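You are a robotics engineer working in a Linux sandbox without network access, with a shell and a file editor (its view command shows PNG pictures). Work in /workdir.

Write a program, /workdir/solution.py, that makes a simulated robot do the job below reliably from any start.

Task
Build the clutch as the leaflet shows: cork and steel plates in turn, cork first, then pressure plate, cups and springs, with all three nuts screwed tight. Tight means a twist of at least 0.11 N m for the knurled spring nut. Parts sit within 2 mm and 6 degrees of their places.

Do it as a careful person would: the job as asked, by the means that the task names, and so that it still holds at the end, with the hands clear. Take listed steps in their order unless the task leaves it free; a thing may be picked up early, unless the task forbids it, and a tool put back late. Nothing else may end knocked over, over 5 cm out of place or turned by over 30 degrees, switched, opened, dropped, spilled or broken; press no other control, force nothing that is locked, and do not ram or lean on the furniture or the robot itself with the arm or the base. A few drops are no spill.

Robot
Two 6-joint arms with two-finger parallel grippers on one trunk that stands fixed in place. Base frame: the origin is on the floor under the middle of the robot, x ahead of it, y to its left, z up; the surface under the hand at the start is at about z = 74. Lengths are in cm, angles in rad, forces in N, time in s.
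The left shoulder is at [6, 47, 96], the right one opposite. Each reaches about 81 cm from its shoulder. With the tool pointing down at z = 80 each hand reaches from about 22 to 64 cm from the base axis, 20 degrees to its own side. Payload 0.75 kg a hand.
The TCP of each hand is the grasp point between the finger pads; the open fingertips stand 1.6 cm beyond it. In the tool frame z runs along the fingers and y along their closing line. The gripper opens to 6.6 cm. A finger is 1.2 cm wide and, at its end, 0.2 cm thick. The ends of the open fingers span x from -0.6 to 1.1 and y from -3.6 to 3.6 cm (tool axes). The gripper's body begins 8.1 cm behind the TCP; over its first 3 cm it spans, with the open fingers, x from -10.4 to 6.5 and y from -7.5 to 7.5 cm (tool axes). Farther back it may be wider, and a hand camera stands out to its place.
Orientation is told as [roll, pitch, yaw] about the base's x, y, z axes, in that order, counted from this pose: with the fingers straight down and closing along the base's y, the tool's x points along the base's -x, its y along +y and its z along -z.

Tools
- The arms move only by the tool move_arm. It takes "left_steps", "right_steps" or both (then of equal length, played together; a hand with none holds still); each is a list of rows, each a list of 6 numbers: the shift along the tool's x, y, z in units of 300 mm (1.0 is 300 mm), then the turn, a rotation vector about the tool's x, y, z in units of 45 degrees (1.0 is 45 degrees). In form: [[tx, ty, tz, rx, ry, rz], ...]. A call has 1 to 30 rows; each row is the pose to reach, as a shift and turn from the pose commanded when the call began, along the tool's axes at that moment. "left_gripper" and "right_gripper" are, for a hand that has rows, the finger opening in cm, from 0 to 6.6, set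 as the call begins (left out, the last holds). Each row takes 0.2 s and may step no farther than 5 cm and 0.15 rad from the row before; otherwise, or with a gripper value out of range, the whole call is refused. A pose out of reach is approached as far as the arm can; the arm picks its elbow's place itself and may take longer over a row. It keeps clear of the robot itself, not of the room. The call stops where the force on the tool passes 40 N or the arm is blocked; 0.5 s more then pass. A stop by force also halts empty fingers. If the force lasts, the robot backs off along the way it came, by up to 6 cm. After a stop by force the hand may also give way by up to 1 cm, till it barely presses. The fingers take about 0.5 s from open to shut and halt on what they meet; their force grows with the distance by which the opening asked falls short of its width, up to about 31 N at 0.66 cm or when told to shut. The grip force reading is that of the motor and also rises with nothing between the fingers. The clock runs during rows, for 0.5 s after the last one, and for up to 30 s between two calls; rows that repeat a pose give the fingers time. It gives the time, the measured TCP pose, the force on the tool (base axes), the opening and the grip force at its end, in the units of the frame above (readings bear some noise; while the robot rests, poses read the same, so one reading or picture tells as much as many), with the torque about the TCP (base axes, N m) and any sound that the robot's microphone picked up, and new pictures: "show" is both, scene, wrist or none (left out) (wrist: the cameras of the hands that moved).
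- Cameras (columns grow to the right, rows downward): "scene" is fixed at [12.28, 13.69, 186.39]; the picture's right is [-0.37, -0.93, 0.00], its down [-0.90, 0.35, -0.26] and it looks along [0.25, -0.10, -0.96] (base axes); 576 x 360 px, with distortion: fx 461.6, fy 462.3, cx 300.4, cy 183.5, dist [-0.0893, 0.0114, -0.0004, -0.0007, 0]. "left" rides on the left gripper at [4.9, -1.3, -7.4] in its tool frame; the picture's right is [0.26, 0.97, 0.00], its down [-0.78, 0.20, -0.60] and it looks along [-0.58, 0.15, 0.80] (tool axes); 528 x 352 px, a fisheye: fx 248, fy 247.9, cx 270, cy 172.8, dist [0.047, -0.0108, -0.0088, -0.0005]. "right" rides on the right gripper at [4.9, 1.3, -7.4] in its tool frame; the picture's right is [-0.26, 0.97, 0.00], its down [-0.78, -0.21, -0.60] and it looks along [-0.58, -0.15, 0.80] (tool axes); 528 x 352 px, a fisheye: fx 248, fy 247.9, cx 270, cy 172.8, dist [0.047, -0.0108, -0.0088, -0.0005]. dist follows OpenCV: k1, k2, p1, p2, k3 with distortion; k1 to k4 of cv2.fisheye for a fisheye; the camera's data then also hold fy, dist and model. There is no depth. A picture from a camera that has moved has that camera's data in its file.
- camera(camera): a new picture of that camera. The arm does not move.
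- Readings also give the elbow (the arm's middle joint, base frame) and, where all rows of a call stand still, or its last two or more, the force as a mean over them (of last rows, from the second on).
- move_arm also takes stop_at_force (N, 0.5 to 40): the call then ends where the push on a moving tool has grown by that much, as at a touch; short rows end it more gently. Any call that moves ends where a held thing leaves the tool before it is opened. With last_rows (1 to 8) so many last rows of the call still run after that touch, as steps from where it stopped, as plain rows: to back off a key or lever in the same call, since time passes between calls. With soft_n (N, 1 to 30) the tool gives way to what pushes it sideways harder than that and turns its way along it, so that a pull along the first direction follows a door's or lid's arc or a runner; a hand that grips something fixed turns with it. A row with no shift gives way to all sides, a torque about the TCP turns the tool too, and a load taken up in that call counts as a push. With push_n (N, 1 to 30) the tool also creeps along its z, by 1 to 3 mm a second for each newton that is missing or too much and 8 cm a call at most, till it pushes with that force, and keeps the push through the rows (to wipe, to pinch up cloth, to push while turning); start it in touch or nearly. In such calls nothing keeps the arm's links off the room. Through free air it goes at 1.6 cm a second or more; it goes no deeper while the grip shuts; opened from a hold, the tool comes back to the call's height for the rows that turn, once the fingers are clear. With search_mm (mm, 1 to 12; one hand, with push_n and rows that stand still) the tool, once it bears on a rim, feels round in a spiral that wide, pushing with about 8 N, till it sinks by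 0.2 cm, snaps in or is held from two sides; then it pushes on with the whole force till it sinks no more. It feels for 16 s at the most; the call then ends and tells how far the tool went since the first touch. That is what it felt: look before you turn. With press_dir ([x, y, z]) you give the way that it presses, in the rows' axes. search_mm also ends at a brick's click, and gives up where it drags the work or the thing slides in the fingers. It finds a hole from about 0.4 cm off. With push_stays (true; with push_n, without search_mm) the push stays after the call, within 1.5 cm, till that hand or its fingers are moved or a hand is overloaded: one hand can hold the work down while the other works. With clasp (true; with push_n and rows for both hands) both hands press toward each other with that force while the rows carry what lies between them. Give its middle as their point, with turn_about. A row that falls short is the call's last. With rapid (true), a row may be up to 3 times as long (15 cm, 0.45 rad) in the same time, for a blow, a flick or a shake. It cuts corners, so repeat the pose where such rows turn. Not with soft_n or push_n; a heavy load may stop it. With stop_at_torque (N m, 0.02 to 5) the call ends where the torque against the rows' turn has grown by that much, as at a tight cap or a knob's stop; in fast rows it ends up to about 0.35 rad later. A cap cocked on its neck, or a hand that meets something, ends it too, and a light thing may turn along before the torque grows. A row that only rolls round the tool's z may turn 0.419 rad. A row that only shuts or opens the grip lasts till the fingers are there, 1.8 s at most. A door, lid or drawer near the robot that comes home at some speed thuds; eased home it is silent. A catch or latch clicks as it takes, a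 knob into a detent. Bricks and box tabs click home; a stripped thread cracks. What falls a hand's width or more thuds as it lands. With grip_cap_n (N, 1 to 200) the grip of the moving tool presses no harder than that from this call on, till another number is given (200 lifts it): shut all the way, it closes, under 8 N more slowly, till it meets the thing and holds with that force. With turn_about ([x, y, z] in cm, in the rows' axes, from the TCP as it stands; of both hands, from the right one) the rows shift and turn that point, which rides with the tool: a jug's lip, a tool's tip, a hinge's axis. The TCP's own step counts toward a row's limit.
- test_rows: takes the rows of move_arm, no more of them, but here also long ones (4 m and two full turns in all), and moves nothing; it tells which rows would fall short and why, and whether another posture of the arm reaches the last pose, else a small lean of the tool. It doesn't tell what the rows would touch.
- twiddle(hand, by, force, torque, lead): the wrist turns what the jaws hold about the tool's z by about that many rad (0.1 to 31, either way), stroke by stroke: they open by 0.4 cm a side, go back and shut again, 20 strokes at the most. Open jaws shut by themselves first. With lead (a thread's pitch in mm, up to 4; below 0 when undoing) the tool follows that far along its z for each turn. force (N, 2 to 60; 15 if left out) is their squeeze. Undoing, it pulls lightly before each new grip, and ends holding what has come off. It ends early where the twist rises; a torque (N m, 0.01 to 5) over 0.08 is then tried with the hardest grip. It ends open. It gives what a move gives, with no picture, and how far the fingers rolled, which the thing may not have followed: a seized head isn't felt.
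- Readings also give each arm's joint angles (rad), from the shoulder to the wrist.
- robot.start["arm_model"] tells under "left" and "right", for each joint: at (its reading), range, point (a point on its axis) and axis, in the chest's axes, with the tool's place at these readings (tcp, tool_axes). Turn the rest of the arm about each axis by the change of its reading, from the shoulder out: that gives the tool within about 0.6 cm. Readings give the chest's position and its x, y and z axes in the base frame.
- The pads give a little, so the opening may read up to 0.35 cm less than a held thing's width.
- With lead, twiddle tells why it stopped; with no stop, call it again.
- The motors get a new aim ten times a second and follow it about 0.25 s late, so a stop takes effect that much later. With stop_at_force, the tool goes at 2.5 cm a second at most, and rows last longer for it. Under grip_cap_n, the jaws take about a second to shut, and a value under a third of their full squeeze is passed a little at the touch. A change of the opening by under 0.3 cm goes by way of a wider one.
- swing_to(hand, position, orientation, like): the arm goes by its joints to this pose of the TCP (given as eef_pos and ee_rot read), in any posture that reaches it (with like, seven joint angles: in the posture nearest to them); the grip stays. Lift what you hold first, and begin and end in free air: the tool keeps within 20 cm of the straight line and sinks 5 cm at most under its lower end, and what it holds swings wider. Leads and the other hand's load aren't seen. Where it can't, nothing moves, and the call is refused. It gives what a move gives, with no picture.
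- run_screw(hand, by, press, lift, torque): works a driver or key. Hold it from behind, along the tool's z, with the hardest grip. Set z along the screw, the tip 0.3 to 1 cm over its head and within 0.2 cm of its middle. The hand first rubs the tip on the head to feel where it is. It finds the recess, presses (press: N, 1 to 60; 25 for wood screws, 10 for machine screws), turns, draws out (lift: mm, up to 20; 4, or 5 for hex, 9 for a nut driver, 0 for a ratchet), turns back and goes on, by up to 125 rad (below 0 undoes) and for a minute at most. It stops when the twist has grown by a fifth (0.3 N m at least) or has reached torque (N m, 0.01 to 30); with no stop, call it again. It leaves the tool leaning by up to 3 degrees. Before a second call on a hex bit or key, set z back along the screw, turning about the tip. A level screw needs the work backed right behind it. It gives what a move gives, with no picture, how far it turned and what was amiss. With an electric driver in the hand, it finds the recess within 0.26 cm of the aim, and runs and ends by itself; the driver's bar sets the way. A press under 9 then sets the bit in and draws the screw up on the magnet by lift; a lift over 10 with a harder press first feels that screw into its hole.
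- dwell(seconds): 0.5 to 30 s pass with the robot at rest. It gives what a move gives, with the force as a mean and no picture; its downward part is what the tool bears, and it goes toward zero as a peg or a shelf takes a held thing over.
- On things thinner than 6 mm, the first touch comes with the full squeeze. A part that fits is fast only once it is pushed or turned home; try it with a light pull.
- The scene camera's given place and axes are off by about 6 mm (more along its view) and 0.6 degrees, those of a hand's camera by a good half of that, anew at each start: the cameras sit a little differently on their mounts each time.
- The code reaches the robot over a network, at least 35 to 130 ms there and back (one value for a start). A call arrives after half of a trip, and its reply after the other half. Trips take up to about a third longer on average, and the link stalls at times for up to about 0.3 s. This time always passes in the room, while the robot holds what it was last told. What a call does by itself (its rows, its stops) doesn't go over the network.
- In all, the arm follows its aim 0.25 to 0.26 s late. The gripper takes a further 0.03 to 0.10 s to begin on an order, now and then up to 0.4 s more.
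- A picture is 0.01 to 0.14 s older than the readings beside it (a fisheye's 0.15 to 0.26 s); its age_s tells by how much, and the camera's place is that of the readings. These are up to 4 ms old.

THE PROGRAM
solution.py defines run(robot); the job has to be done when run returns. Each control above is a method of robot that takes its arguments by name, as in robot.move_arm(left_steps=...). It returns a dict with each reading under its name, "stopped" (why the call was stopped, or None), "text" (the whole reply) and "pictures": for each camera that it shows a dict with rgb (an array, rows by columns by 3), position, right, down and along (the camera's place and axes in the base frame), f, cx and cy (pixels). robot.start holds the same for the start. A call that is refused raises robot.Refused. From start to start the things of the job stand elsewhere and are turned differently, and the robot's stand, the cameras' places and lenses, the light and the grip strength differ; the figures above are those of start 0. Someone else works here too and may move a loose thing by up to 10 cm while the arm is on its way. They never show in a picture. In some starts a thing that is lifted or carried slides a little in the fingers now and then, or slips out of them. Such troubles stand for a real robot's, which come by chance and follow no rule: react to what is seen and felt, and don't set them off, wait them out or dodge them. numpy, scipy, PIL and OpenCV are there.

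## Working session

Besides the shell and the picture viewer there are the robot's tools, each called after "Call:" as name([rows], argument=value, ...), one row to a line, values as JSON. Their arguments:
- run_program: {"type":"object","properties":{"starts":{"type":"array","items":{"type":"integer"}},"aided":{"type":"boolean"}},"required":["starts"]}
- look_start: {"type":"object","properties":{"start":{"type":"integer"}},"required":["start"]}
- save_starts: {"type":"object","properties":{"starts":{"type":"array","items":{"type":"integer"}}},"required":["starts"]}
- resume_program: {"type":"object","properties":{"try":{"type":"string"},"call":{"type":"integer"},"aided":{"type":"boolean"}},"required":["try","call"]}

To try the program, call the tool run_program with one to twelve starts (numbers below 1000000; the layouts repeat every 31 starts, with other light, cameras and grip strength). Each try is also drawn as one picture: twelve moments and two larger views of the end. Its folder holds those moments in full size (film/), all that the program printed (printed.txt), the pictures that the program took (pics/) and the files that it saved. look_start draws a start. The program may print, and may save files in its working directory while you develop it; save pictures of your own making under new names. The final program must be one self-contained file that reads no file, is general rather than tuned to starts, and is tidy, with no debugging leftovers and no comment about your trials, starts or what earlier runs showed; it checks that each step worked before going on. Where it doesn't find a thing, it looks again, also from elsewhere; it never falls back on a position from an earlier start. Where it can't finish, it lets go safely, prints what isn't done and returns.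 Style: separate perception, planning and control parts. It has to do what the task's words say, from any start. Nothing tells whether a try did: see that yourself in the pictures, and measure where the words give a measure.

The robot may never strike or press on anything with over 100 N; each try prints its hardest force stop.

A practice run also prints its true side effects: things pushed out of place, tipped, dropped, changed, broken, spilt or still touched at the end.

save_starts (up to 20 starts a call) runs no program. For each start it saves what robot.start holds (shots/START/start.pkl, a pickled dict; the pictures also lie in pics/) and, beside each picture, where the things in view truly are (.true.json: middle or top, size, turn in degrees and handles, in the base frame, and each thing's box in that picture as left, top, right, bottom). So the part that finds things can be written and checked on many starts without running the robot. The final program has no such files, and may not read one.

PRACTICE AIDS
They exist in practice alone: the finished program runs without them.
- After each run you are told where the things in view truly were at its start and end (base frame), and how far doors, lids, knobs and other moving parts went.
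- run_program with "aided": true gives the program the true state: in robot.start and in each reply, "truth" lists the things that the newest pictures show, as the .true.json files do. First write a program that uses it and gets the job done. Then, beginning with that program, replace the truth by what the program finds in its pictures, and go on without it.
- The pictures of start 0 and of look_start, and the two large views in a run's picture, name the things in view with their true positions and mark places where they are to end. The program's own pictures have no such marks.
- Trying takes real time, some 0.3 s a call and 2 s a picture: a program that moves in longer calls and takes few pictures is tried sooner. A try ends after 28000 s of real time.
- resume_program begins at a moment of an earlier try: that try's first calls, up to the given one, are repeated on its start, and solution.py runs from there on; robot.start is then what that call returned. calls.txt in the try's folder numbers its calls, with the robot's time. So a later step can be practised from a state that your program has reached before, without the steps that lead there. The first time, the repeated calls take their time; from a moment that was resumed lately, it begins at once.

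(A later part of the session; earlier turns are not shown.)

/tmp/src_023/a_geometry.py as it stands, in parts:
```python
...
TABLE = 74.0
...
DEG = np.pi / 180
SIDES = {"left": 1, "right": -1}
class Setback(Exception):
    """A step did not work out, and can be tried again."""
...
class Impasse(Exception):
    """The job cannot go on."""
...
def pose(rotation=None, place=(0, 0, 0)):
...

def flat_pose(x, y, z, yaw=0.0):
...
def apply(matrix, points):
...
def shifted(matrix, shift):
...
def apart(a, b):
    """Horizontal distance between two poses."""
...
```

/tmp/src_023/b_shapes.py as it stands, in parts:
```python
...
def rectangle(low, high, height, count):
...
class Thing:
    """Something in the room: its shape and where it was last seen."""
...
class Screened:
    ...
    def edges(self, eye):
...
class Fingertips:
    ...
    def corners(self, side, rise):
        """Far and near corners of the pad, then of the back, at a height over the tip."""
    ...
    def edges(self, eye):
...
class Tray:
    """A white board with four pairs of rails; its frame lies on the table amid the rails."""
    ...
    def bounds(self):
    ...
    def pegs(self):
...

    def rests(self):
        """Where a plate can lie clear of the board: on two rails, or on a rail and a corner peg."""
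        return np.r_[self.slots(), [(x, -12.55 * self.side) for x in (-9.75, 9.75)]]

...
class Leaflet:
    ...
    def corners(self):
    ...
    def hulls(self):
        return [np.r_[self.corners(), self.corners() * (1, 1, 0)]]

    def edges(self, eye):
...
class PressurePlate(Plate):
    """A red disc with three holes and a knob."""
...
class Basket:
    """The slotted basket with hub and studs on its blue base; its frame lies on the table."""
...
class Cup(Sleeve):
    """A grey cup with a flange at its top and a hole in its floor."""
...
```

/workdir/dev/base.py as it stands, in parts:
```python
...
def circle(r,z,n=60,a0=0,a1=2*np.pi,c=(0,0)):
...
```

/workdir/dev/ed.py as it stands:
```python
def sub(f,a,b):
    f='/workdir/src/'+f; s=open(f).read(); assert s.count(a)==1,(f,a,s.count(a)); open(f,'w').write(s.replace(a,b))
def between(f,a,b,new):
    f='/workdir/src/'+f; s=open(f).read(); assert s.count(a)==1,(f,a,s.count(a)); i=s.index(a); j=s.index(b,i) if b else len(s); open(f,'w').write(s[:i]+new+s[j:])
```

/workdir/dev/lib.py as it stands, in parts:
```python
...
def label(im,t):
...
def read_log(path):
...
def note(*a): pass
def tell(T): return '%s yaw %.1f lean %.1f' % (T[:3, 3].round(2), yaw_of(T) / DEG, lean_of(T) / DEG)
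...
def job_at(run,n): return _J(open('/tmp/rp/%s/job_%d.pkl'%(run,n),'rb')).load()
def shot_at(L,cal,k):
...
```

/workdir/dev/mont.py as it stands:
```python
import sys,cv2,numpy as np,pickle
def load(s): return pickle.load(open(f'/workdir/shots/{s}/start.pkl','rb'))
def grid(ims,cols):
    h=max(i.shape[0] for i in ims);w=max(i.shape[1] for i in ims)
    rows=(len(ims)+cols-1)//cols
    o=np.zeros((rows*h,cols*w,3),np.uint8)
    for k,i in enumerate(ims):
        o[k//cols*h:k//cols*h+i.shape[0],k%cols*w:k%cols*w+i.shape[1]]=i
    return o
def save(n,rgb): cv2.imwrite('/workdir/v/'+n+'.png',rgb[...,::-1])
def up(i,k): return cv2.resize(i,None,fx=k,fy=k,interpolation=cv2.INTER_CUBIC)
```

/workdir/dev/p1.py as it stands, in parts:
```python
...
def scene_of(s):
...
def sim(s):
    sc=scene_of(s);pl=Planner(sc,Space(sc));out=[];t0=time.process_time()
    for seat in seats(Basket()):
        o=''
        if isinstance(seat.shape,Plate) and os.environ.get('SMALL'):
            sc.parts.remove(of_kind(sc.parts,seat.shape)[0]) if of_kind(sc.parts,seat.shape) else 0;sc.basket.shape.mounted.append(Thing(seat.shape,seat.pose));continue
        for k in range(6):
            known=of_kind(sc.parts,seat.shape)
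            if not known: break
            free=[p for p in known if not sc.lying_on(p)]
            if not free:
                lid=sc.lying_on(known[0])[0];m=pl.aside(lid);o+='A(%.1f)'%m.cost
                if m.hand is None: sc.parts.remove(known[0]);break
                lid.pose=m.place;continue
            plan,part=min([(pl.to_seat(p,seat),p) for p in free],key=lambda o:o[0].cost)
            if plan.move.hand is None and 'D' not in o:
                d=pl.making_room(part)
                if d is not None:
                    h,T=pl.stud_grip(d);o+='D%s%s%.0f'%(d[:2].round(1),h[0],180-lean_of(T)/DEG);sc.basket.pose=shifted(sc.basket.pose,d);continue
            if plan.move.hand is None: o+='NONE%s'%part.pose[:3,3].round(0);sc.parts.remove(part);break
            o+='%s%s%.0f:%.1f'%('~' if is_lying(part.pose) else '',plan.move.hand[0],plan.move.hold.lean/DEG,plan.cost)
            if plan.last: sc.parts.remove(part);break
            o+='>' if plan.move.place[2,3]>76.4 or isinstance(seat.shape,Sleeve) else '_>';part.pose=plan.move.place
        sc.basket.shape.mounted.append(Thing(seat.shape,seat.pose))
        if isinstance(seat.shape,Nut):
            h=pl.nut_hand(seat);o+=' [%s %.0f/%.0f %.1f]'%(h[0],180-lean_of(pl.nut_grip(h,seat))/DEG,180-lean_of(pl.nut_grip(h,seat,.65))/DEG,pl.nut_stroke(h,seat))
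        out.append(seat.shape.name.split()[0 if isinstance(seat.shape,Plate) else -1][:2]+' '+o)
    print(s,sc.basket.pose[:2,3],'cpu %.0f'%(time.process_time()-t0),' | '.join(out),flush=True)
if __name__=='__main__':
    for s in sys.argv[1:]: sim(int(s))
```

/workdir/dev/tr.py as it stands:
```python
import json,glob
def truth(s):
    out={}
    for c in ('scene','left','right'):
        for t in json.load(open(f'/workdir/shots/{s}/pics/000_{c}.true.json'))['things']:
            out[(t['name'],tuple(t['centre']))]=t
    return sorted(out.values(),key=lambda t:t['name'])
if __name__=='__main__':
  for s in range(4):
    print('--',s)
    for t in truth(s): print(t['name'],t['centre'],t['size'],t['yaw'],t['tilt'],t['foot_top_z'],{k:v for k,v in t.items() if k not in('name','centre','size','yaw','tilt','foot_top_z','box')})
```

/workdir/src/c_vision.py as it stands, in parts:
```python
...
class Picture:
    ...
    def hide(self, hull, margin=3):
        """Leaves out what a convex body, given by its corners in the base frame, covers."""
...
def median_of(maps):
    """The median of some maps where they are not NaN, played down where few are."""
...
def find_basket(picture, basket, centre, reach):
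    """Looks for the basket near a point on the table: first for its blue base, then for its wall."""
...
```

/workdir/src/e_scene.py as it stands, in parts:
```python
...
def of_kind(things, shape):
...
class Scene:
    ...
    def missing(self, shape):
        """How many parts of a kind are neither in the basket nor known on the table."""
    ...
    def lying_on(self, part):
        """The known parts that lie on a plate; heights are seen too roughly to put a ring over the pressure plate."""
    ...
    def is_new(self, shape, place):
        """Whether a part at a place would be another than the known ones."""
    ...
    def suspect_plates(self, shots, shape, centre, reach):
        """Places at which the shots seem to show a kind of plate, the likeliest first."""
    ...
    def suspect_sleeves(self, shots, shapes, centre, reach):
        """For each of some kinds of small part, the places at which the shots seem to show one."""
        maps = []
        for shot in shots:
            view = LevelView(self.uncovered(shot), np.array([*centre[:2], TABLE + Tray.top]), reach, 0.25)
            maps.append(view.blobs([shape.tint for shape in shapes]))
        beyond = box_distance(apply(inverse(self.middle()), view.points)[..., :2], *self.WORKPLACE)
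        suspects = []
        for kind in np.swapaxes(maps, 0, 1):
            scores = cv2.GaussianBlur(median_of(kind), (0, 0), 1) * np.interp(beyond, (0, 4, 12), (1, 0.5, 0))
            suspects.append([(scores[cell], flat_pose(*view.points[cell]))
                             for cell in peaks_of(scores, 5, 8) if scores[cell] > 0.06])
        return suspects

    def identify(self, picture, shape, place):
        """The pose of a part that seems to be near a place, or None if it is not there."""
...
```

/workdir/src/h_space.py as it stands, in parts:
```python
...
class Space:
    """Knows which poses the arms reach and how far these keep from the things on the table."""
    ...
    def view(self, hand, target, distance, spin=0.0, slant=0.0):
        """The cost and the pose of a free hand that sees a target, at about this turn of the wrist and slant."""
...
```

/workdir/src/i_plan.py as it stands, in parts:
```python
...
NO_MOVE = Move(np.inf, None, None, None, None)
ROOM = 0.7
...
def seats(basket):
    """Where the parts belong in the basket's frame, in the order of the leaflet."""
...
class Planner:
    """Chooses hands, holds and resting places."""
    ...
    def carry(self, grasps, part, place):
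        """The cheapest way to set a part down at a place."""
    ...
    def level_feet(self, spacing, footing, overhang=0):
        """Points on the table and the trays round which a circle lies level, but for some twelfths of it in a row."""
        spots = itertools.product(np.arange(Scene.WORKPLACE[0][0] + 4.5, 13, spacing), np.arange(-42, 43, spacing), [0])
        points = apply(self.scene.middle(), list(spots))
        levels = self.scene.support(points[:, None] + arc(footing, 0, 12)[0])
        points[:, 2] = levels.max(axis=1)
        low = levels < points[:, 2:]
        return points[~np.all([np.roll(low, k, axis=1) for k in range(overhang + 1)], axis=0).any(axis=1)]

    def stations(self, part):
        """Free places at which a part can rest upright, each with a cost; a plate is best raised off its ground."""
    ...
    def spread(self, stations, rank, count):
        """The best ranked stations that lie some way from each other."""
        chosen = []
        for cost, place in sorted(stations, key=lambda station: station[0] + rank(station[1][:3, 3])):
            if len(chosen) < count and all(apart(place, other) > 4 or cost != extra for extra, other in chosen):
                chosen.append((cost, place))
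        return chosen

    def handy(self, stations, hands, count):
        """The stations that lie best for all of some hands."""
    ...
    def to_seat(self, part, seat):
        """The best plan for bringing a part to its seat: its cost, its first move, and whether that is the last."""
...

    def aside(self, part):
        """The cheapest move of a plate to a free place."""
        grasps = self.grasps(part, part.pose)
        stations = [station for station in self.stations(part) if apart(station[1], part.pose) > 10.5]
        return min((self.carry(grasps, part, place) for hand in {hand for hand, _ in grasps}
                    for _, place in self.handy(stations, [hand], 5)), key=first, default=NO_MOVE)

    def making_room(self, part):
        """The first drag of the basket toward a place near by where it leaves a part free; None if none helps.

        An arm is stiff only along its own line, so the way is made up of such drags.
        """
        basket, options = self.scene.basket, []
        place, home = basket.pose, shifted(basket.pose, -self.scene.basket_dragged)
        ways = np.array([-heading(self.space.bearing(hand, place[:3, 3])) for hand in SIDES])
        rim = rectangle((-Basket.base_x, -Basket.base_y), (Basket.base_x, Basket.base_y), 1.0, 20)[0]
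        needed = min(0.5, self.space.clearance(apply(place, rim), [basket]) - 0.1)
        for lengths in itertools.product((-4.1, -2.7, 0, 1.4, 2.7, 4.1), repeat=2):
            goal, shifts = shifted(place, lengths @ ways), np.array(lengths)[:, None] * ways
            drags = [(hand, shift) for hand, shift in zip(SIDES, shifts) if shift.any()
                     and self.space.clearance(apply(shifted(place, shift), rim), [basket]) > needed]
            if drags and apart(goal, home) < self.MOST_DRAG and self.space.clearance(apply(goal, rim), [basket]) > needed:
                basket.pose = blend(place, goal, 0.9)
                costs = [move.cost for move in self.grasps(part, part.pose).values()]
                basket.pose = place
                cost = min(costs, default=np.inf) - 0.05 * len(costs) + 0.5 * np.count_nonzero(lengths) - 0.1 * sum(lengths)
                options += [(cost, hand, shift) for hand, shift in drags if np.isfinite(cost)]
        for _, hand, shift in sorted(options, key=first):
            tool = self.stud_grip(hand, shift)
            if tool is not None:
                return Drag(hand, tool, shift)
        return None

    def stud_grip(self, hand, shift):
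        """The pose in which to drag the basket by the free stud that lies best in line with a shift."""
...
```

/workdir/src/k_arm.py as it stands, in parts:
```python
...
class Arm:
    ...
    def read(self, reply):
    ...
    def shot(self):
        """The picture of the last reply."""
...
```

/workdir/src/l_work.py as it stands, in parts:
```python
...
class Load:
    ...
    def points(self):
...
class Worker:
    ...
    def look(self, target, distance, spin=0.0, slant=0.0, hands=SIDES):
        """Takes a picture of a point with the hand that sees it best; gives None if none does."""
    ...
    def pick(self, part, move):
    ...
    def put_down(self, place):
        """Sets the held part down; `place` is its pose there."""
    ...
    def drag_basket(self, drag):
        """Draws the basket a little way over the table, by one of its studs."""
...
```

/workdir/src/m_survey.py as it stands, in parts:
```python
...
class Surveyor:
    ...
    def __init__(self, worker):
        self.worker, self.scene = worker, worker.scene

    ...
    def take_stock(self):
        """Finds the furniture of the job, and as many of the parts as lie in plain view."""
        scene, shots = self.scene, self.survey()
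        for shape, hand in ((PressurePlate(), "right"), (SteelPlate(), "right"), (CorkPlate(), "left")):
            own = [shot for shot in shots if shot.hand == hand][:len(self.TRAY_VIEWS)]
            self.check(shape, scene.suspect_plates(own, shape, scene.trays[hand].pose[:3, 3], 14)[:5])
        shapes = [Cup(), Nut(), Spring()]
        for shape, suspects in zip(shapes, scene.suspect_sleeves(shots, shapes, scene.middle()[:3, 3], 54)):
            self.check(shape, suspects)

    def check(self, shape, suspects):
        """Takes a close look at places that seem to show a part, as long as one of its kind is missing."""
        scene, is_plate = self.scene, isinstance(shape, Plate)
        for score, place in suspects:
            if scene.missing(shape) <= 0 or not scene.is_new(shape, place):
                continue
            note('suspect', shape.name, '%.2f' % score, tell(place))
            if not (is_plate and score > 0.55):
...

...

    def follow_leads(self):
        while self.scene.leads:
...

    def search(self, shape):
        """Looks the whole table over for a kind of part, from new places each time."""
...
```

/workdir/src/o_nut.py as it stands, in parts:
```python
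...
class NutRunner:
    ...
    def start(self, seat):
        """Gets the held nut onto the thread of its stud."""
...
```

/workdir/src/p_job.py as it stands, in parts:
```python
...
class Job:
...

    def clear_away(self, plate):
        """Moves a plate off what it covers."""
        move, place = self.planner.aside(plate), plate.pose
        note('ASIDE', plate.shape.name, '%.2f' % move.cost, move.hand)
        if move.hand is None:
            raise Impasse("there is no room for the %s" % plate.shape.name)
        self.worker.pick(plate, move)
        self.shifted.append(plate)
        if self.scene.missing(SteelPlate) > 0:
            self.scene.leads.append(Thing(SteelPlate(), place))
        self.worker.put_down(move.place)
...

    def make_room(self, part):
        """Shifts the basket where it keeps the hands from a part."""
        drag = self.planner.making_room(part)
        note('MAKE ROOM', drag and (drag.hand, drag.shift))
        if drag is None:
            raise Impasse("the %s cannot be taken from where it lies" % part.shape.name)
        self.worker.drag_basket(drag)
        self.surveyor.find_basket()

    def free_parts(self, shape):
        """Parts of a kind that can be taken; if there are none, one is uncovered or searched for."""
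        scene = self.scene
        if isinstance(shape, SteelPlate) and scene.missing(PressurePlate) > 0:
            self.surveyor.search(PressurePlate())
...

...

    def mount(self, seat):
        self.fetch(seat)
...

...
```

View /workdir/v/a.png

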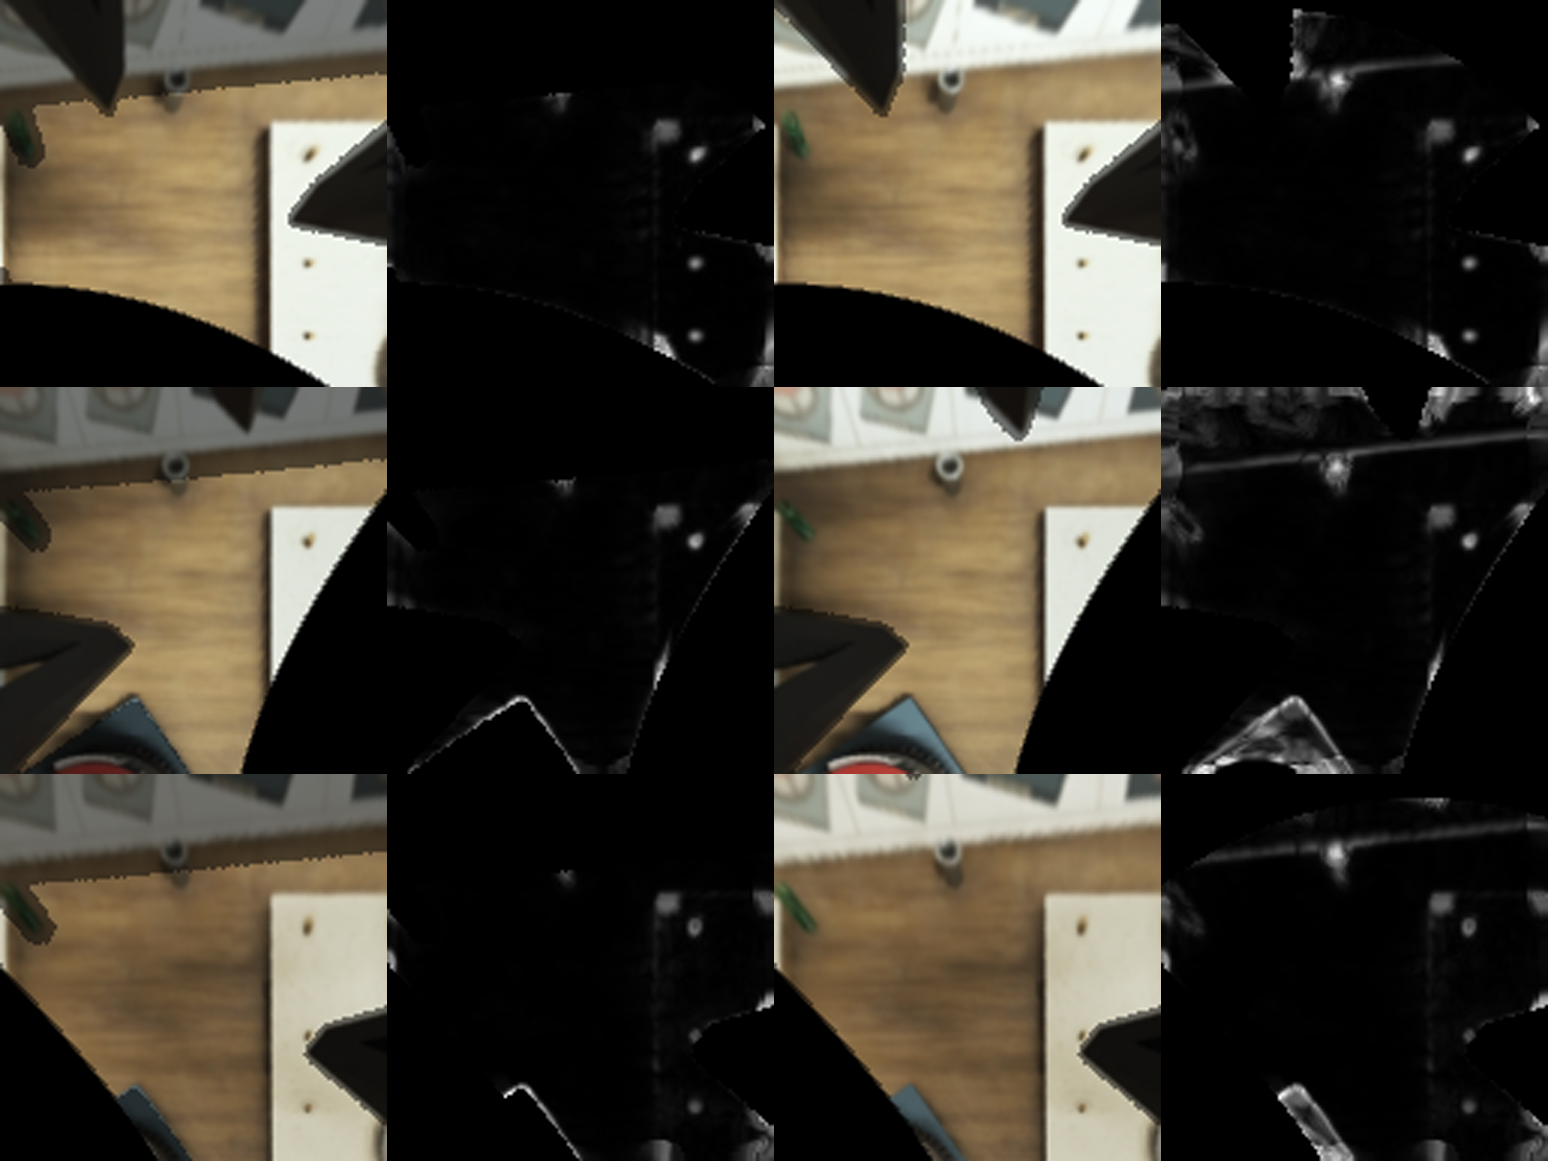

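```bash
cd /workdir/dev; cat > /tmp/e3.py <<'EOF'
from ed import *
sub('b_shapes.py','''        return [np.r_[self.corners(), self.corners() * (1, 1, 0)]]
''','''        """The leaflet but for its lowest strip, before which a part may stand."""
        return [self.corners() + (2.5, 0, 3)]
''')
sub('b_shapes.py','''    def rests(self):
        """Where a plate can lie clear''','''    def spots(self):
        """The corners and the pegs, which look like small parts from afar."""
        low, high = self.bounds()
        return np.r_[list(itertools.product(*zip(low + 0.6, high - 0.6))), self.pegs()]

    def rests(self):
        """Where a plate can lie clear''')
sub('e_scene.py','''        suspects = []
        for kind in np.swapaxes(maps, 0, 1):
            scores = cv2.GaussianBlur(median_of(kind), (0, 0), 1) * np.interp(beyond, (0, 4, 12), (1, 0.5, 0))
''','''        spots = np.concatenate([apply(tray.pose[np.ix_((0, 1, 3), (0, 1, 3))], tray.shape.spots()) for tray in self.trays.values()])
        off_spots = np.linalg.norm(view.points[..., None, :2] - spots, axis=-1).min(axis=-1)
        weights, suspects = np.interp(beyond, (0, 6, 14), (1, 0.5, 0)) * np.interp(off_spots, (0.6, 1.4), (0.6, 1)), []
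        for kind in np.swapaxes(maps, 0, 1):
            scores = cv2.GaussianBlur(median_of(kind), (0, 0), 1) * weights.astype(np.float32)
''')
sub('e_scene.py','''apply(tray.pose[np.ix_((0, 1, 3), (0, 1, 3))], tray.shape.spots()) for tray in self.trays.values()])''','''tray.shape.spots() @ tray.pose[:2, :2].T + tray.pose[:2, 3] for tray in self.trays.values()])''')
between('m_survey.py','    def check(self, shape, suspects):','    def follow_leads(self):','''    def check(self, shape, suspects, most=8):
        """Takes a close look at places that seem to show a part, as long as one of its kind is missing."""
        scene, is_plate = self.scene, isinstance(shape, Plate)
        ranked = [(score * 0.5 ** self.letdowns(shape, place), place) for score, place in suspects]
        for score, place in sorted(ranked, key=first, reverse=True)[:most]:
            letdowns = self.letdowns(shape, place)
            if scene.missing(shape) <= 0 or not scene.is_new(shape, place) or letdowns > 2:
                continue
            note('suspect', shape.name, '%.2f' % score, tell(place))
            found = place
            if not (is_plate and score > 0.55):
                picture = self.worker.look(place[:3, 3], shape.close_look, (0, 1.4, -1.4)[letdowns], 0 if is_plate else 0.45)
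                found = scene.identify(picture, shape, place) if picture else None
            if found is not None and scene.is_new(shape, found):
                scene.parts.append(Thing(shape, found))
            else:
                self.refuted.append(Thing(shape, place))

    def letdowns(self, shape, place):
        """How often a close look at a place did not show a kind of part."""
        return sum(apart(place, other.pose) < 1.2 for other in of_kind(self.refuted, shape))

    def check_shots(self, shots, shape, centre, reach, most):
        """Follows up what some shots seem to show of a kind of part; tells whether one more was found."""
        scene, before = self.scene, self.scene.missing(shape)
        if shots:
            self.check(shape, scene.suspect_plates(shots, shape, centre, reach) if isinstance(shape, Plate)
                       else scene.suspect_sleeves(shots, [shape], centre, reach)[0], most)
        return scene.missing(shape) < before

    def follow_lead(self, lead):
        """Looks for a part round the place where it was last seen."""
        shots, centre = [], np.array([*lead.pose[:2, 3], TABLE + Tray.top])
        for spin, distance in ((0, 26), (1.4, 26), (-1.4, 32)):
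            if self.worker.look(centre, distance, spin, 0.25):
                shots.append(self.worker.arm.shot())
                if self.check_shots(shots, lead.shape, centre, distance - 11, 1 + len(shots)):
                    return True
        return False

''')
sub('m_survey.py','self.worker, self.scene = worker, worker.scene','self.worker, self.scene, self.refuted = worker, worker.scene, []')
sub('m_survey.py','scene.trays[hand].pose[:3, 3], 14)[:5])','scene.trays[hand].pose[:3, 3], 14), 5)')
EOF
PYTHONPATH=. python3 /tmp/e3.py; cat > k2.py <<'EOF'
from lib import *
run='023_start7';J=job_at(run,166);sc=J.scene;L=read_log(run)
shots=[shot_at(L,sc.calibration,k) for k in (168,171,176)]
c=np.r_[sc.leads[0].pose[:2,3],75.4]
for n in (1,2,3): print([(round(float(s),2),p[:2,3].round(1)) for s,p in sc.suspect_sleeves(shots[:n],[Cup()],c,15)[0]])
for k in (170,173,178):
    pic=sc.calibration.picture(shot_at(L,sc.calibration,k));r=sc.identify(pic,Cup(),flat_pose(74.9,2.8,75.4));print(k,r is not None and tell(r))
EOF
python3 k2.py; sed -i 's/^    sc.basket_home=.*$//; s/d=pl.making_room(part)/d=pl.making_room(part)/' p1.py; python3 - <<'EOF'
s=open('/workdir/dev/p1.py').read()
s=s.replace("if plan.move.hand is None and 'D' not in o:","if not np.isfinite(plan.cost) and o.count('D')<3:")
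s=s.replace("h,T=pl.stud_grip(d);o+=","h,T,d=d;sc.basket_dragged=sc.basket_dragged+d;o+=")
s=s.replace("if plan.move.hand is None: o+='NONE","if not np.isfinite(plan.cost): o+='NONE")
open('/workdir/dev/p1.py','w').write(s)
EOF
(python3 p1.py 7 14 16 & python3 p1.py 21 23 30; wait)
```

```text
[(0.17, array([76.4, 11.3])), (0.15, array([53.9,  2.8])), (0.14, array([81.6, 14.5])), (0.11, array([76.9, 14.5])), (0.1, array([62.1, -5.2])), (0.1, array([76.4, 20.8])), (0.09, array([72.4, -4.7])), (0.09, array([76.1, 23.8]))]
[(0.24, array([81.9, -4.7])), (0.2, array([81.6,  3. ])), (0.2, array([76.4, 11.3])), (0.15, array([53.9,  2.8])), (0.14, array([81.6, 14.5])), (0.12, array([72.4, -4.5])), (0.11, array([76.4, 24. ])), (0.1, array([56.9, 15.3]))]
[(0.24, array([81.9, -4.7])), (0.21, array([76.4, 11.3])), (0.2, array([81.6,  3. ])), (0.14, array([81.6, 14.5])), (0.14, array([63.6, -5.2])), (0.12, array([56.6, 15.5])), (0.12, array([72.6, -4.2])), (0.11, array([76.4, 24. ]))]
170 False
173 False
178 False
21 [51.15 30.32] cpu 74 co l0:0.4 | st l0:1.0 | co l0:0.4 | st r30:3.0>l0:0.7 | co l0:0.5 | st A(0.3)D[-3.8  1.4]l0D[ 2.5 -0.9]l0D[-2.5  0.9]l0NONE[ 47. -11.  76.] | co l0:0.5 | pr l15:1.2 | cu l0:0.0 | cu l0:0.0 | cu l0:0.0 | sp l0:0.0 | sp l22:0.6 | sp  | nu l0:0.0 [l 0/0 2.6] | nu ~l0:11.3>~l-62:5.2 [l 0/0 2.6] | nu  [l 0/0 2.6]
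23 [52.6 15.2] cpu 43 co l0:0.4 | st l30:2.8 | co l0:0.4 | st r0:3.1>l0:1.0 | co l0:0.4 | st A(0.0)r0:8.4_>l0:2.9 | co l0:0.4 | pr l30:2.0 | cu l0:0.2 | cu l0:0.0 | cu l0:0.1 | sp l12:0.3 | sp l0:0.0 | sp l22:0.6 | nu l36:2.7 [l 0/0 2.6] | nu  [l 0/0 2.6] | nu  [l 0/0 2.6]
7 [51.66 14.51] cpu 123 co l0:0.4 | st D[-1.1  0.8]l0D[ 2.2 -1.6]l12D[-2.2  1.6]l12NONE[ 52. -24.  76.] | co l0:0.4 | st D[ 2.2 -1.6]l12D[-2.2  1.6]l12D[ 2.2 -1.6]l12NONE[ 65. -24.  76.] | co l0:0.5 | st A(0.3)r8:4.4>l22:2.3 | co l8:1.1 | pr r15:4.0>l30:1.9 | cu l0:0.1 | cu l-42:1.9 | cu D[-2.2  1.6]l12NONE[66.  9. 75.] | sp l0:0.1 | sp l30:0.9 | sp r48:3.1>l12:0.3 | nu ~l-62:6.9 [l 0/0 2.6] | nu  [l 0/0 2.6] | nu  [l 0/0 2.6]
14 [55.14 15.7 ] cpu 92 co l0:0.6 | st l30:3.5 | co l0:0.6 | st r8:3.5>l8:1.4 | co l0:0.7 | st A(0.2)D[-3.5  2.2]l12D[ 2.3 -1.5]l12D[-2.3  1.5]l12NONE[ 60. -24.  76.] | co l0:0.7 | pr l15:1.3 | cu l12:0.3 | cu l0:0.0 | cu l12:0.3 | sp l12:0.3 | sp l0:0.0 | sp l36:1.2 | nu r0:2.4>l12:0.3 [l 4/4 2.6] | nu  [l 0/0 2.6] | nu  [l 0/0 2.6]
30 [50.4 13.2] cpu 105 co l0:0.4 | st r0:3.4>l8:1.3 | co l0:0.4 | st r0:3.3>l8:1.3 | co l0:0.4 | st r0:3.4>l8:1.3 | co l0:0.7 | pr r15:3.4>l15:1.3 | cu l0:0.1 | cu l0:0.0 | cu l0:0.0 | sp l12:0.5 | sp l36:1.1 | sp ~l-62:4.4 | nu r0:2.2>l0:0.2 [l 0/0 2.6] | nu  [l 0/0 2.6] | nu  [l 0/0 2.6]
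16 [48.18 16.41] cpu 88 co l0:0.4 | st r0:3.1>l0:0.9 | co l0:0.4 | st r0:3.2>l0:0.9 | co l0:0.4 | st r0:3.3>l0:0.9 | co l0:0.4 | pr r15:3.4>l15:1.3 | cu l0:0.2 | cu l0:0.0 | cu l0:0.0 | sp l0:0.2 | sp l0:0.0 | sp D[-3.3  2.4]l0l36:1.2 | nu l0:0.0 [l 0/0 2.6] | nu  [l 0/0 2.6] | nu  [l 0/0 2.6]
```

```bash
cd /workdir/dev; cat > p4.py <<'EOF'
from p1 import *
import matplotlib
EOF
cat > p4.py <<'EOF'
from p1 import *
def draw(sc,pl,extra=[]):
    im=np.full((560,1000,3),235,np.uint8);k=9
    P=lambda p:(int(500-(p[1]-10)*k),int(540-(p[0]-25)*k))
    for t in sc.trays.values():
        for q in apply(t.pose,t.shape.edges(None)[0]): cv2.circle(im,P(q),1,(90,90,90),-1)
        for r in t.shape.rests(): cv2.drawMarker(im,P(apply(t.pose,(*r,0))),(0,0,0),0,6)
    for q in apply(sc.basket.pose,rectangle((-7.6,-6.8),(7.6,6.8),0,20)[0]): cv2.circle(im,P(q),1,(0,0,200),-1)
    for p in sc.parts: cv2.circle(im,P(p.pose[:3,3]),int(k*(p.shape.outer if isinstance(p.shape,Plate) else 1)),{'co':(170,110,40),'st':(100,100,120),'pr':(230,0,0),'sp':(0,150,0),'nu':(200,170,0)}[p.shape.name[:2]],2)
    for y in (47,-47): cv2.circle(im,P((6,y)),int(59.5*k),(0,160,160),1);cv2.circle(im,P((6,y)),int(70*k),(160,200,200),1)
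    for q,c in extra: cv2.circle(im,P(q),3,c,-1)
    return im
if __name__=='__main__':
    ims=[]
    for s in map(int,sys.argv[1:]):
        sc=scene_of(s);pl=Planner(sc,Space(sc));sc.parts.remove(pl and min(of_kind(sc.parts,CorkPlate),key=lambda p:pl.to_seat(p,seats(Basket())[0]).cost))
        p=of_kind(sc.parts,SteelPlate)[0];st=pl.stations(p)
        ims.append(label(draw(sc,pl,[(q[:3,3],(255,0,255) if c==0 else (0,0,255)) for c,q in st]+[(q[:3,3]+(.5,.5,0),(0,200,0)) for c,q in pl.handy(st,list(SIDES),5)]),str(s)))
    save('a',grid(ims,2))
EOF
python3 p4.py 7 14 21 23
```

```text
(no output)
```

View /workdir/v/a.png

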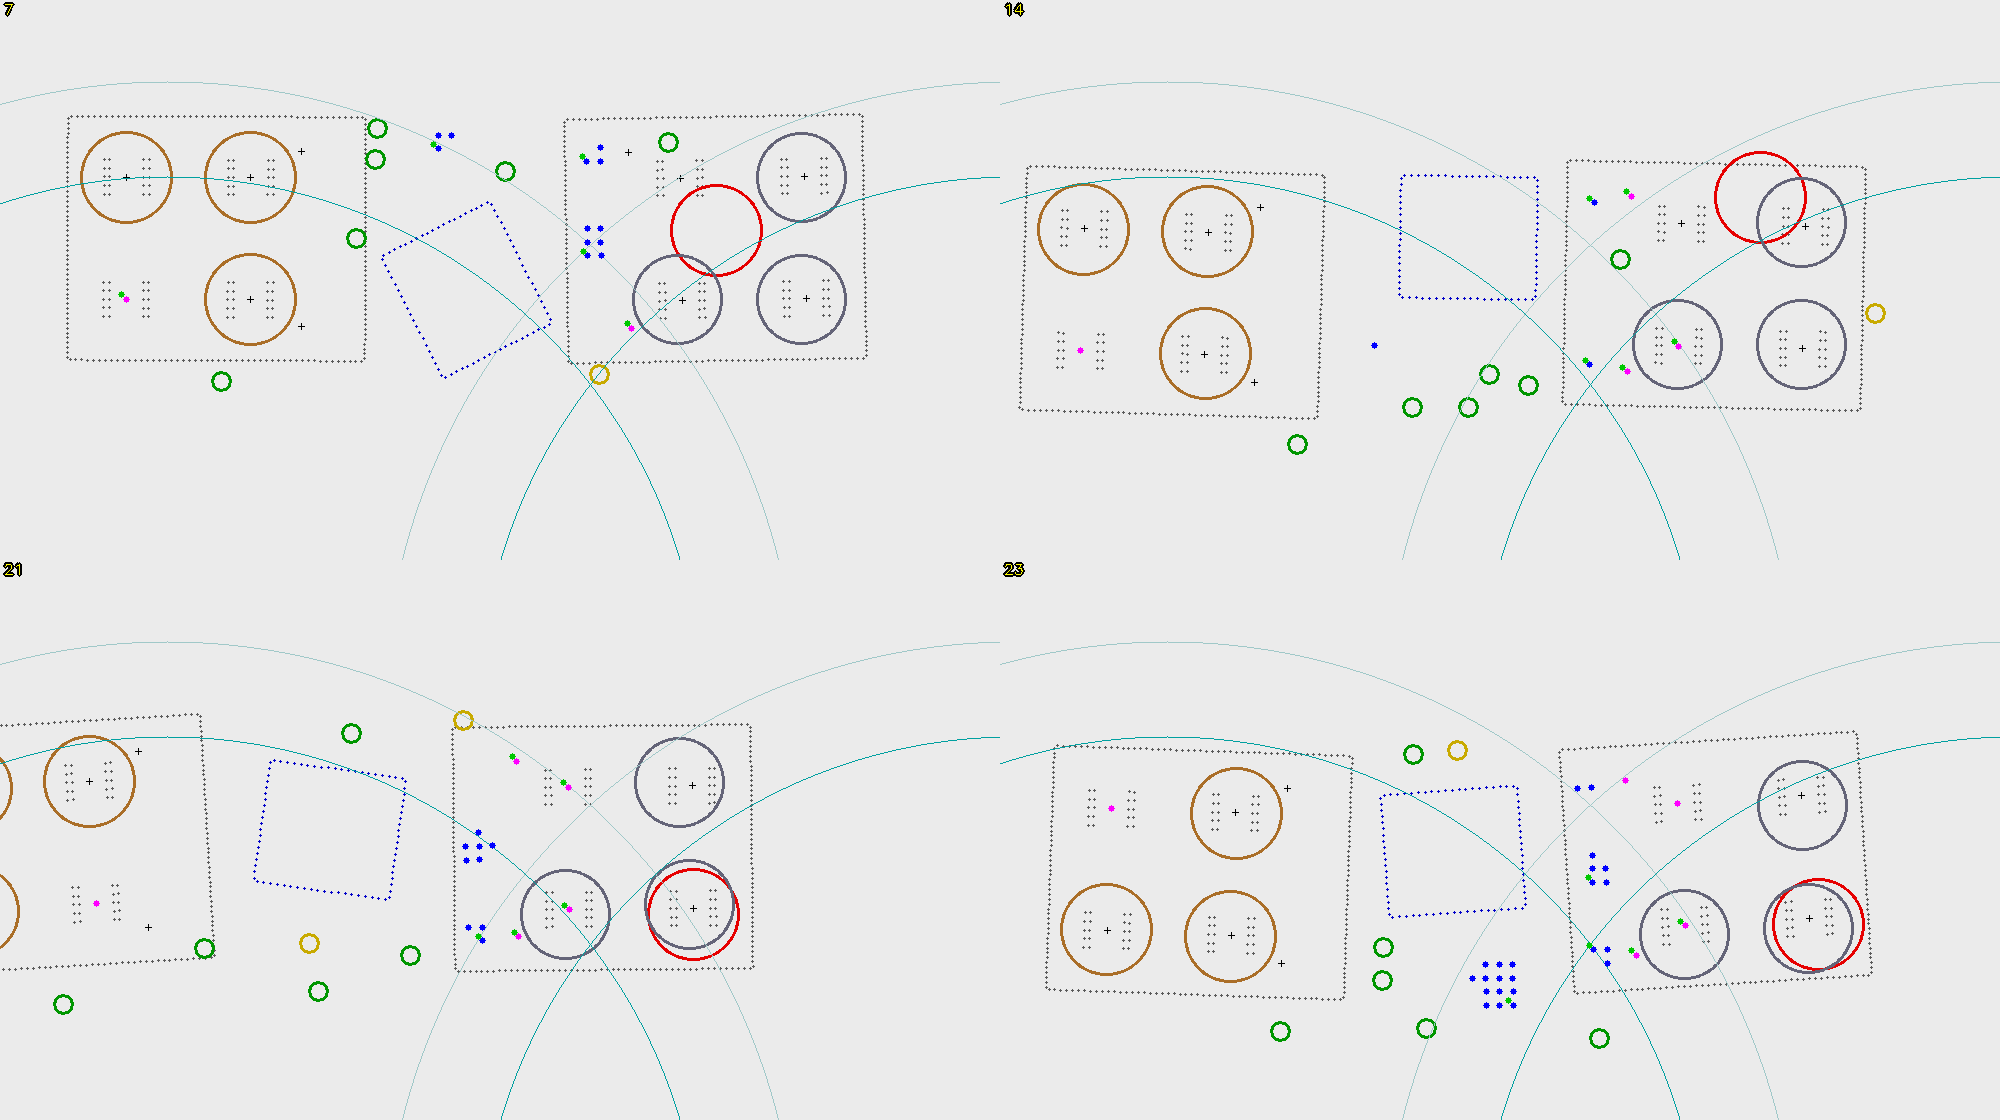

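```bash
cd /workdir; cd dev; cat > k3.py <<'EOF'
from lib import *
ims=[]
for s in (7,14,21,23,3,8,30,17,12):
    S=pickle.load(open('/workdir/shots/%d/start.pkl'%s,'rb'));ims.append(label(S['pictures']['scene']['rgb'].copy(),str(s)))
save('a',grid(ims,3))
EOF
python3 k3.py
```

```text
(no output)
```

View /workdir/v/a.png

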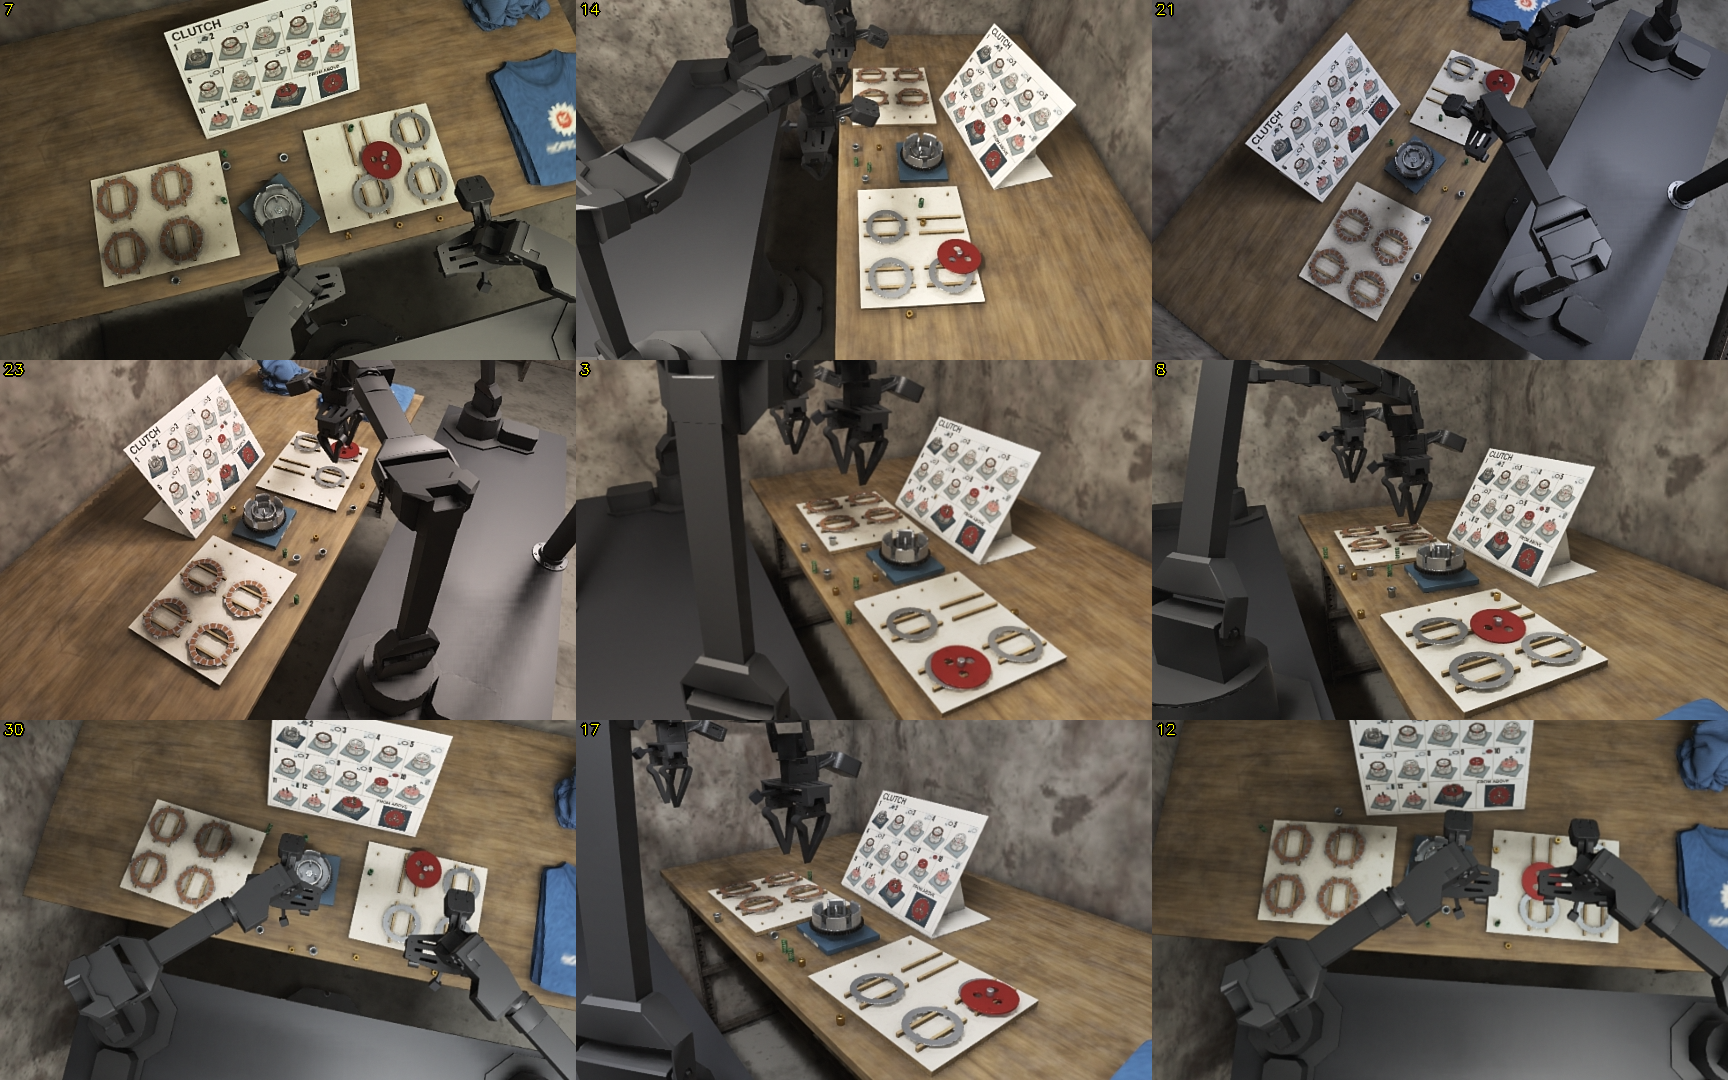

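```bash
cd /workdir/dev; cat > /tmp/e4.py <<'EOF'
from ed import *
sub('i_plan.py','np.arange(-42, 43, spacing), [0])','np.arange(-49.5, 50, spacing), [0])')
between('i_plan.py','    def aside(self, part):','    def making_room(self','''    def aside(self, part):
        """The cheapest move of a part to a free place, away from where one hand leaves things for the other."""
        grasps, shoulders = self.grasps(part, part.pose), [pose(None, arm.shoulder) for arm in self.space.calibration.linkage.values()]
        stations = [(0.3 * max(86 - max(apart(place, shoulder) for shoulder in shoulders), 0), place)
                    for _, place in self.stations(part) if apart(place, part.pose) > 10.5]
        moves = [(extra, self.carry(grasps, part, place)) for hand in {hand for hand, _ in grasps}
                 for extra, place in self.handy(stations, [hand], 5)]
        return min((move._replace(cost=move.cost + extra) for extra, move in moves), key=first, default=NO_MOVE)

''')
sub('i_plan.py','all(apart(place, other) > 4 or cost != extra for extra, other in chosen)','all(apart(place, other) > 4 or abs(place[2, 3] - other[2, 3]) > 0.5 for _, other in chosen)')
between('p_job.py','    def free_parts(self, shape):','    def mount(self, seat):','''    def uncover_steel(self):
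        """Takes the pressure plate off the steel plates, which it may hide."""
        scene = self.scene
        if scene.missing(PressurePlate) > 0:
            self.surveyor.search(PressurePlate())
        for lid in of_kind(scene.parts, PressurePlate):
            if lid not in self.shifted and (scene.missing(SteelPlate) > 0 or any(
                    lid in scene.lying_on(plate) for plate in of_kind(scene.parts, SteelPlate))):
                self.clear_away(lid)

    def free_parts(self, shape):
        """Parts of a kind that can be taken; if there are none, one is uncovered or searched for."""
        scene = self.scene
        if isinstance(shape, SteelPlate):
            self.uncover_steel()
        for _ in range(4):
            known = of_kind(scene.parts, shape)
            free = [part for part in known if not scene.lying_on(part)]
            if free:
                return free
            if known:
                self.clear_away(scene.lying_on(known[0])[0])
            elif not self.surveyor.search(shape):
                break
        raise Impasse("no %s was found" % shape.name)

    def fetch(self, seat):
        """Gets a part into a hand that can bring it to the seat, setting it down on the way if need be."""
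        for _ in range(self.MOST_MOVES):
            plans = [(self.planner.to_seat(part, seat), part) for part in self.free_parts(seat.shape)]
            plan, part = min(plans, key=lambda option: option[0].cost)
            note('MOVE', part.shape.name, '%.2f' % plan.cost, plan.move.hand, plan.move.hold and round(plan.move.hold.lean / DEG), plan.last, tell(part.pose))
            if not np.isfinite(plan.cost):
                self.make_room(part)
                continue
            self.worker.pick(part, plan.move)
            if plan.last:
                return
            self.worker.put_down(plan.move.place)
        raise Setback("the %s did not get to its seat" % seat.shape.name)

''')
between('p_job.py','    def make_room(self, part):','    def uncover_steel(self','''    def make_room(self, part):
        """Shifts what keeps a part from its seat: another part, or else the basket."""
        blocker = self.planner.in_the_way(part, self.open_seats[0])
        if blocker:
            return self.clear_away(blocker)
        drag = self.planner.making_room(part)
        note('MAKE ROOM', drag and (drag.hand, drag.shift))
        if drag is None:
            raise Impasse("the %s cannot be taken from where it lies" % part.shape.name)
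        self.worker.drag_basket(drag)
        self.surveyor.find_basket()

''')
sub('p_job.py','''    def clear_away(self, plate):
        """Moves a plate off what it covers."""
        move, place = self.planner.aside(plate), plate.pose
        note('ASIDE', plate.shape.name, '%.2f' % move.cost, move.hand)
        if move.hand is None:
            raise Impasse("there is no room for the %s" % plate.shape.name)
        self.worker.pick(plate, move)
        self.shifted.append(plate)
        if self.scene.missing(SteelPlate) > 0:
''','''    def clear_away(self, part):
        """Moves a part out of the way, and looks for what it may have hidden."""
        move, place = self.planner.aside(part), part.pose
        note('ASIDE', part.shape.name, '%.2f' % move.cost, move.hand)
        if not np.isfinite(move.cost):
            raise Impasse("there is no room for the %s" % part.shape.name)
        self.worker.pick(part, move)
        self.shifted.append(part)
        if isinstance(part.shape, Plate) and self.scene.missing(SteelPlate) > 0:
''')
sub('i_plan.py','''    def making_room(self, part):''','''    def in_the_way(self, part, seat):
        """Another part that can be moved aside, and without which a part gets to its seat; None if there is none."""
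        parts, middle = self.scene.parts, self.scene.middle() @ flat_pose(-8, -12, 0)
        others = [other for other in parts if other is not part and not self.scene.lying_on(other)]
        for other in sorted(others, key=lambda other: min(apart(other.pose, part.pose), apart(other.pose, middle)))[:4]:
            parts.remove(other)
            cost = self.to_seat(part, seat).cost
            parts.append(other)
            if np.isfinite(cost) and np.isfinite(self.aside(other).cost):
                return other
        return None

    def making_room(self, part):''')
EOF
PYTHONPATH=. python3 /tmp/e4.py; python3 - <<'EOF'
s=open('/workdir/dev/p1.py').read()
s=s.replace("""            free=[p for p in known if not sc.lying_on(p)]
""","""            if isinstance(seat.shape,SteelPlate):
                for lid in of_kind(sc.parts,PressurePlate):
                    if any(lid in sc.lying_on(p) for p in known): m=pl.aside(lid);o+='A(%.1f %s)'%(m.cost,m.place[:3,3].round(0));lid.pose=m.place
            free=[p for p in known if not sc.lying_on(p)]
""")
s=s.replace("""                d=pl.making_room(part)
""","""                b=pl.in_the_way(part,seat)
                if b: m=pl.aside(b);o+='W(%s %.1f)'%(b.shape.name,m.cost);b.pose=m.place;continue
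                d=pl.making_room(part)
""")
open('/workdir/dev/p1.py','w').write(s)
EOF
(python3 p1.py 7 14 16 0 2 4 6 8 10 12 18 20 22 24 26 28 > /tmp/pa.txt & python3 p1.py 21 23 30 1 3 5 9 11 13 15 17 19 25 27 29 > /tmp/pb.txt; wait) & sleep 420; cat /tmp/pa.txt /tmp/pb.txt
```

```text
21 [55.  28.9] cpu 48 co l0:0.4 | st A(0.6 [47. 55. 77.])l0:1.0 | co l0:0.4 | st r30:3.0>l0:0.7 | co l0:0.5 | st r30:3.0>l0:0.7 | co l0:0.5 | pr l0:0.4 | cu l0:0.0 | cu l0:0.0 | cu l0:0.0 | sp l0:0.0 | sp l-22:0.9 | sp  | nu l0:0.0 [l 0/0 2.6] | nu ~l0:11.3>~l-62:5.2 [l 0/0 2.6] | nu  [l 0/0 2.6]
23 [52.6 15.2] cpu 72 co l0:0.4 | st A(3.1 [ 58. -10.  77.])l30:2.8 | co l0:0.4 | st r0:3.0>l0:1.0 | co l0:0.4 | st r0:3.1>l0:1.0 | co l0:0.4 | pr r30:3.5>l15:1.3 | cu l0:0.2 | cu l0:0.0 | cu l0:0.1 | sp l12:0.3 | sp l0:0.0 | sp l22:0.6 | nu l36:2.7 [l 0/0 2.6] | nu  [l 0/0 2.6] | nu  [l 0/0 2.6]
30 [50.4 13.2] cpu 94 co l0:0.4 | st r0:3.4>l8:1.3 | co l0:0.4 | st r0:3.3>l8:1.3 | co l0:0.4 | st r0:3.4>l8:1.3 | co l0:0.7 | pr r15:3.4>l15:1.3 | cu l0:0.1 | cu l0:0.0 | cu l0:0.0 | sp l12:0.5 | sp l36:1.1 | sp ~l-62:4.4 | nu r0:2.2>l0:0.2 [l 0/0 2.6] | nu  [l 0/0 2.6] | nu  [l 0/0 2.6]
1 [51.7 13. ] cpu 100 co l0:0.4 | st A(2.1 [ 61. -11.  77.])r0:4.2>l22:2.2 | co l0:0.4 | st r0:4.2>l22:2.2 | co l0:0.7 | st r0:4.3>l22:2.2 | co l0:0.7 | pr r30:3.8_>l0:0.4 | cu l12:0.3 | cu l0:0.0 | cu l0:0.1 | sp l12:0.3 | sp l0:0.0 | sp l12:0.5 | nu l30:1.0 [l 0/0 2.6] | nu  [l 0/0 2.6] | nu  [l 0/0 2.6]
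3 [52.   2.9] cpu 21 co l15:1.3 | st A(0.5 [ 55. -22.  77.])r30:2.7 | co l15:1.3 | st r30:2.8 | co l15:1.5 | st r30:2.9 | co l-15:1.6 | pr r30:1.9 | cu l22:0.6 | cu l12:0.4 | cu l30:1.0 | sp l22:0.6 | sp l12:0.3 | sp l22:0.7 | nu l30:0.8 [l 18/24 1.2] | nu  [l 9/10 2.6] | nu  [l 16/20 2.6]
5 [44.9  9.3] cpu 50 co l0:0.4 | st r30:2.9 | co l0:0.4 | st r30:3.0 | co l0:0.4 | st r0:3.3>l0:0.9 | co l0:0.7 | pr r30:2.6 | cu l0:0.0 | cu l0:0.0 | cu ~l0:6.4>~l-62:1.8 | sp l0:0.0 | sp l0:0.0 | sp r30:0.8 | nu l12:0.7 [l 0/0 2.6] | nu  [l 0/0 2.6] | nu  [l 0/0 2.6]Traceback (most recent call last):
  File "/workdir/dev/p1.py", line 56, in <module>
    for s in sys.argv[1:]: sim(int(s))
                           ~~~^^^^^^^^
  File "/workdir/dev/p1.py", line 33, in sim
    if any(lid in sc.lying_on(p) for p in known): m=pl.aside(lid);o+='A(%.1f %s)'%(m.cost,m.place[:3,3].round(0));lid.pose=m.place
                                                                                          ~~~~~~~^^^^^^
TypeError: 'NoneType' object is not subscriptable
```

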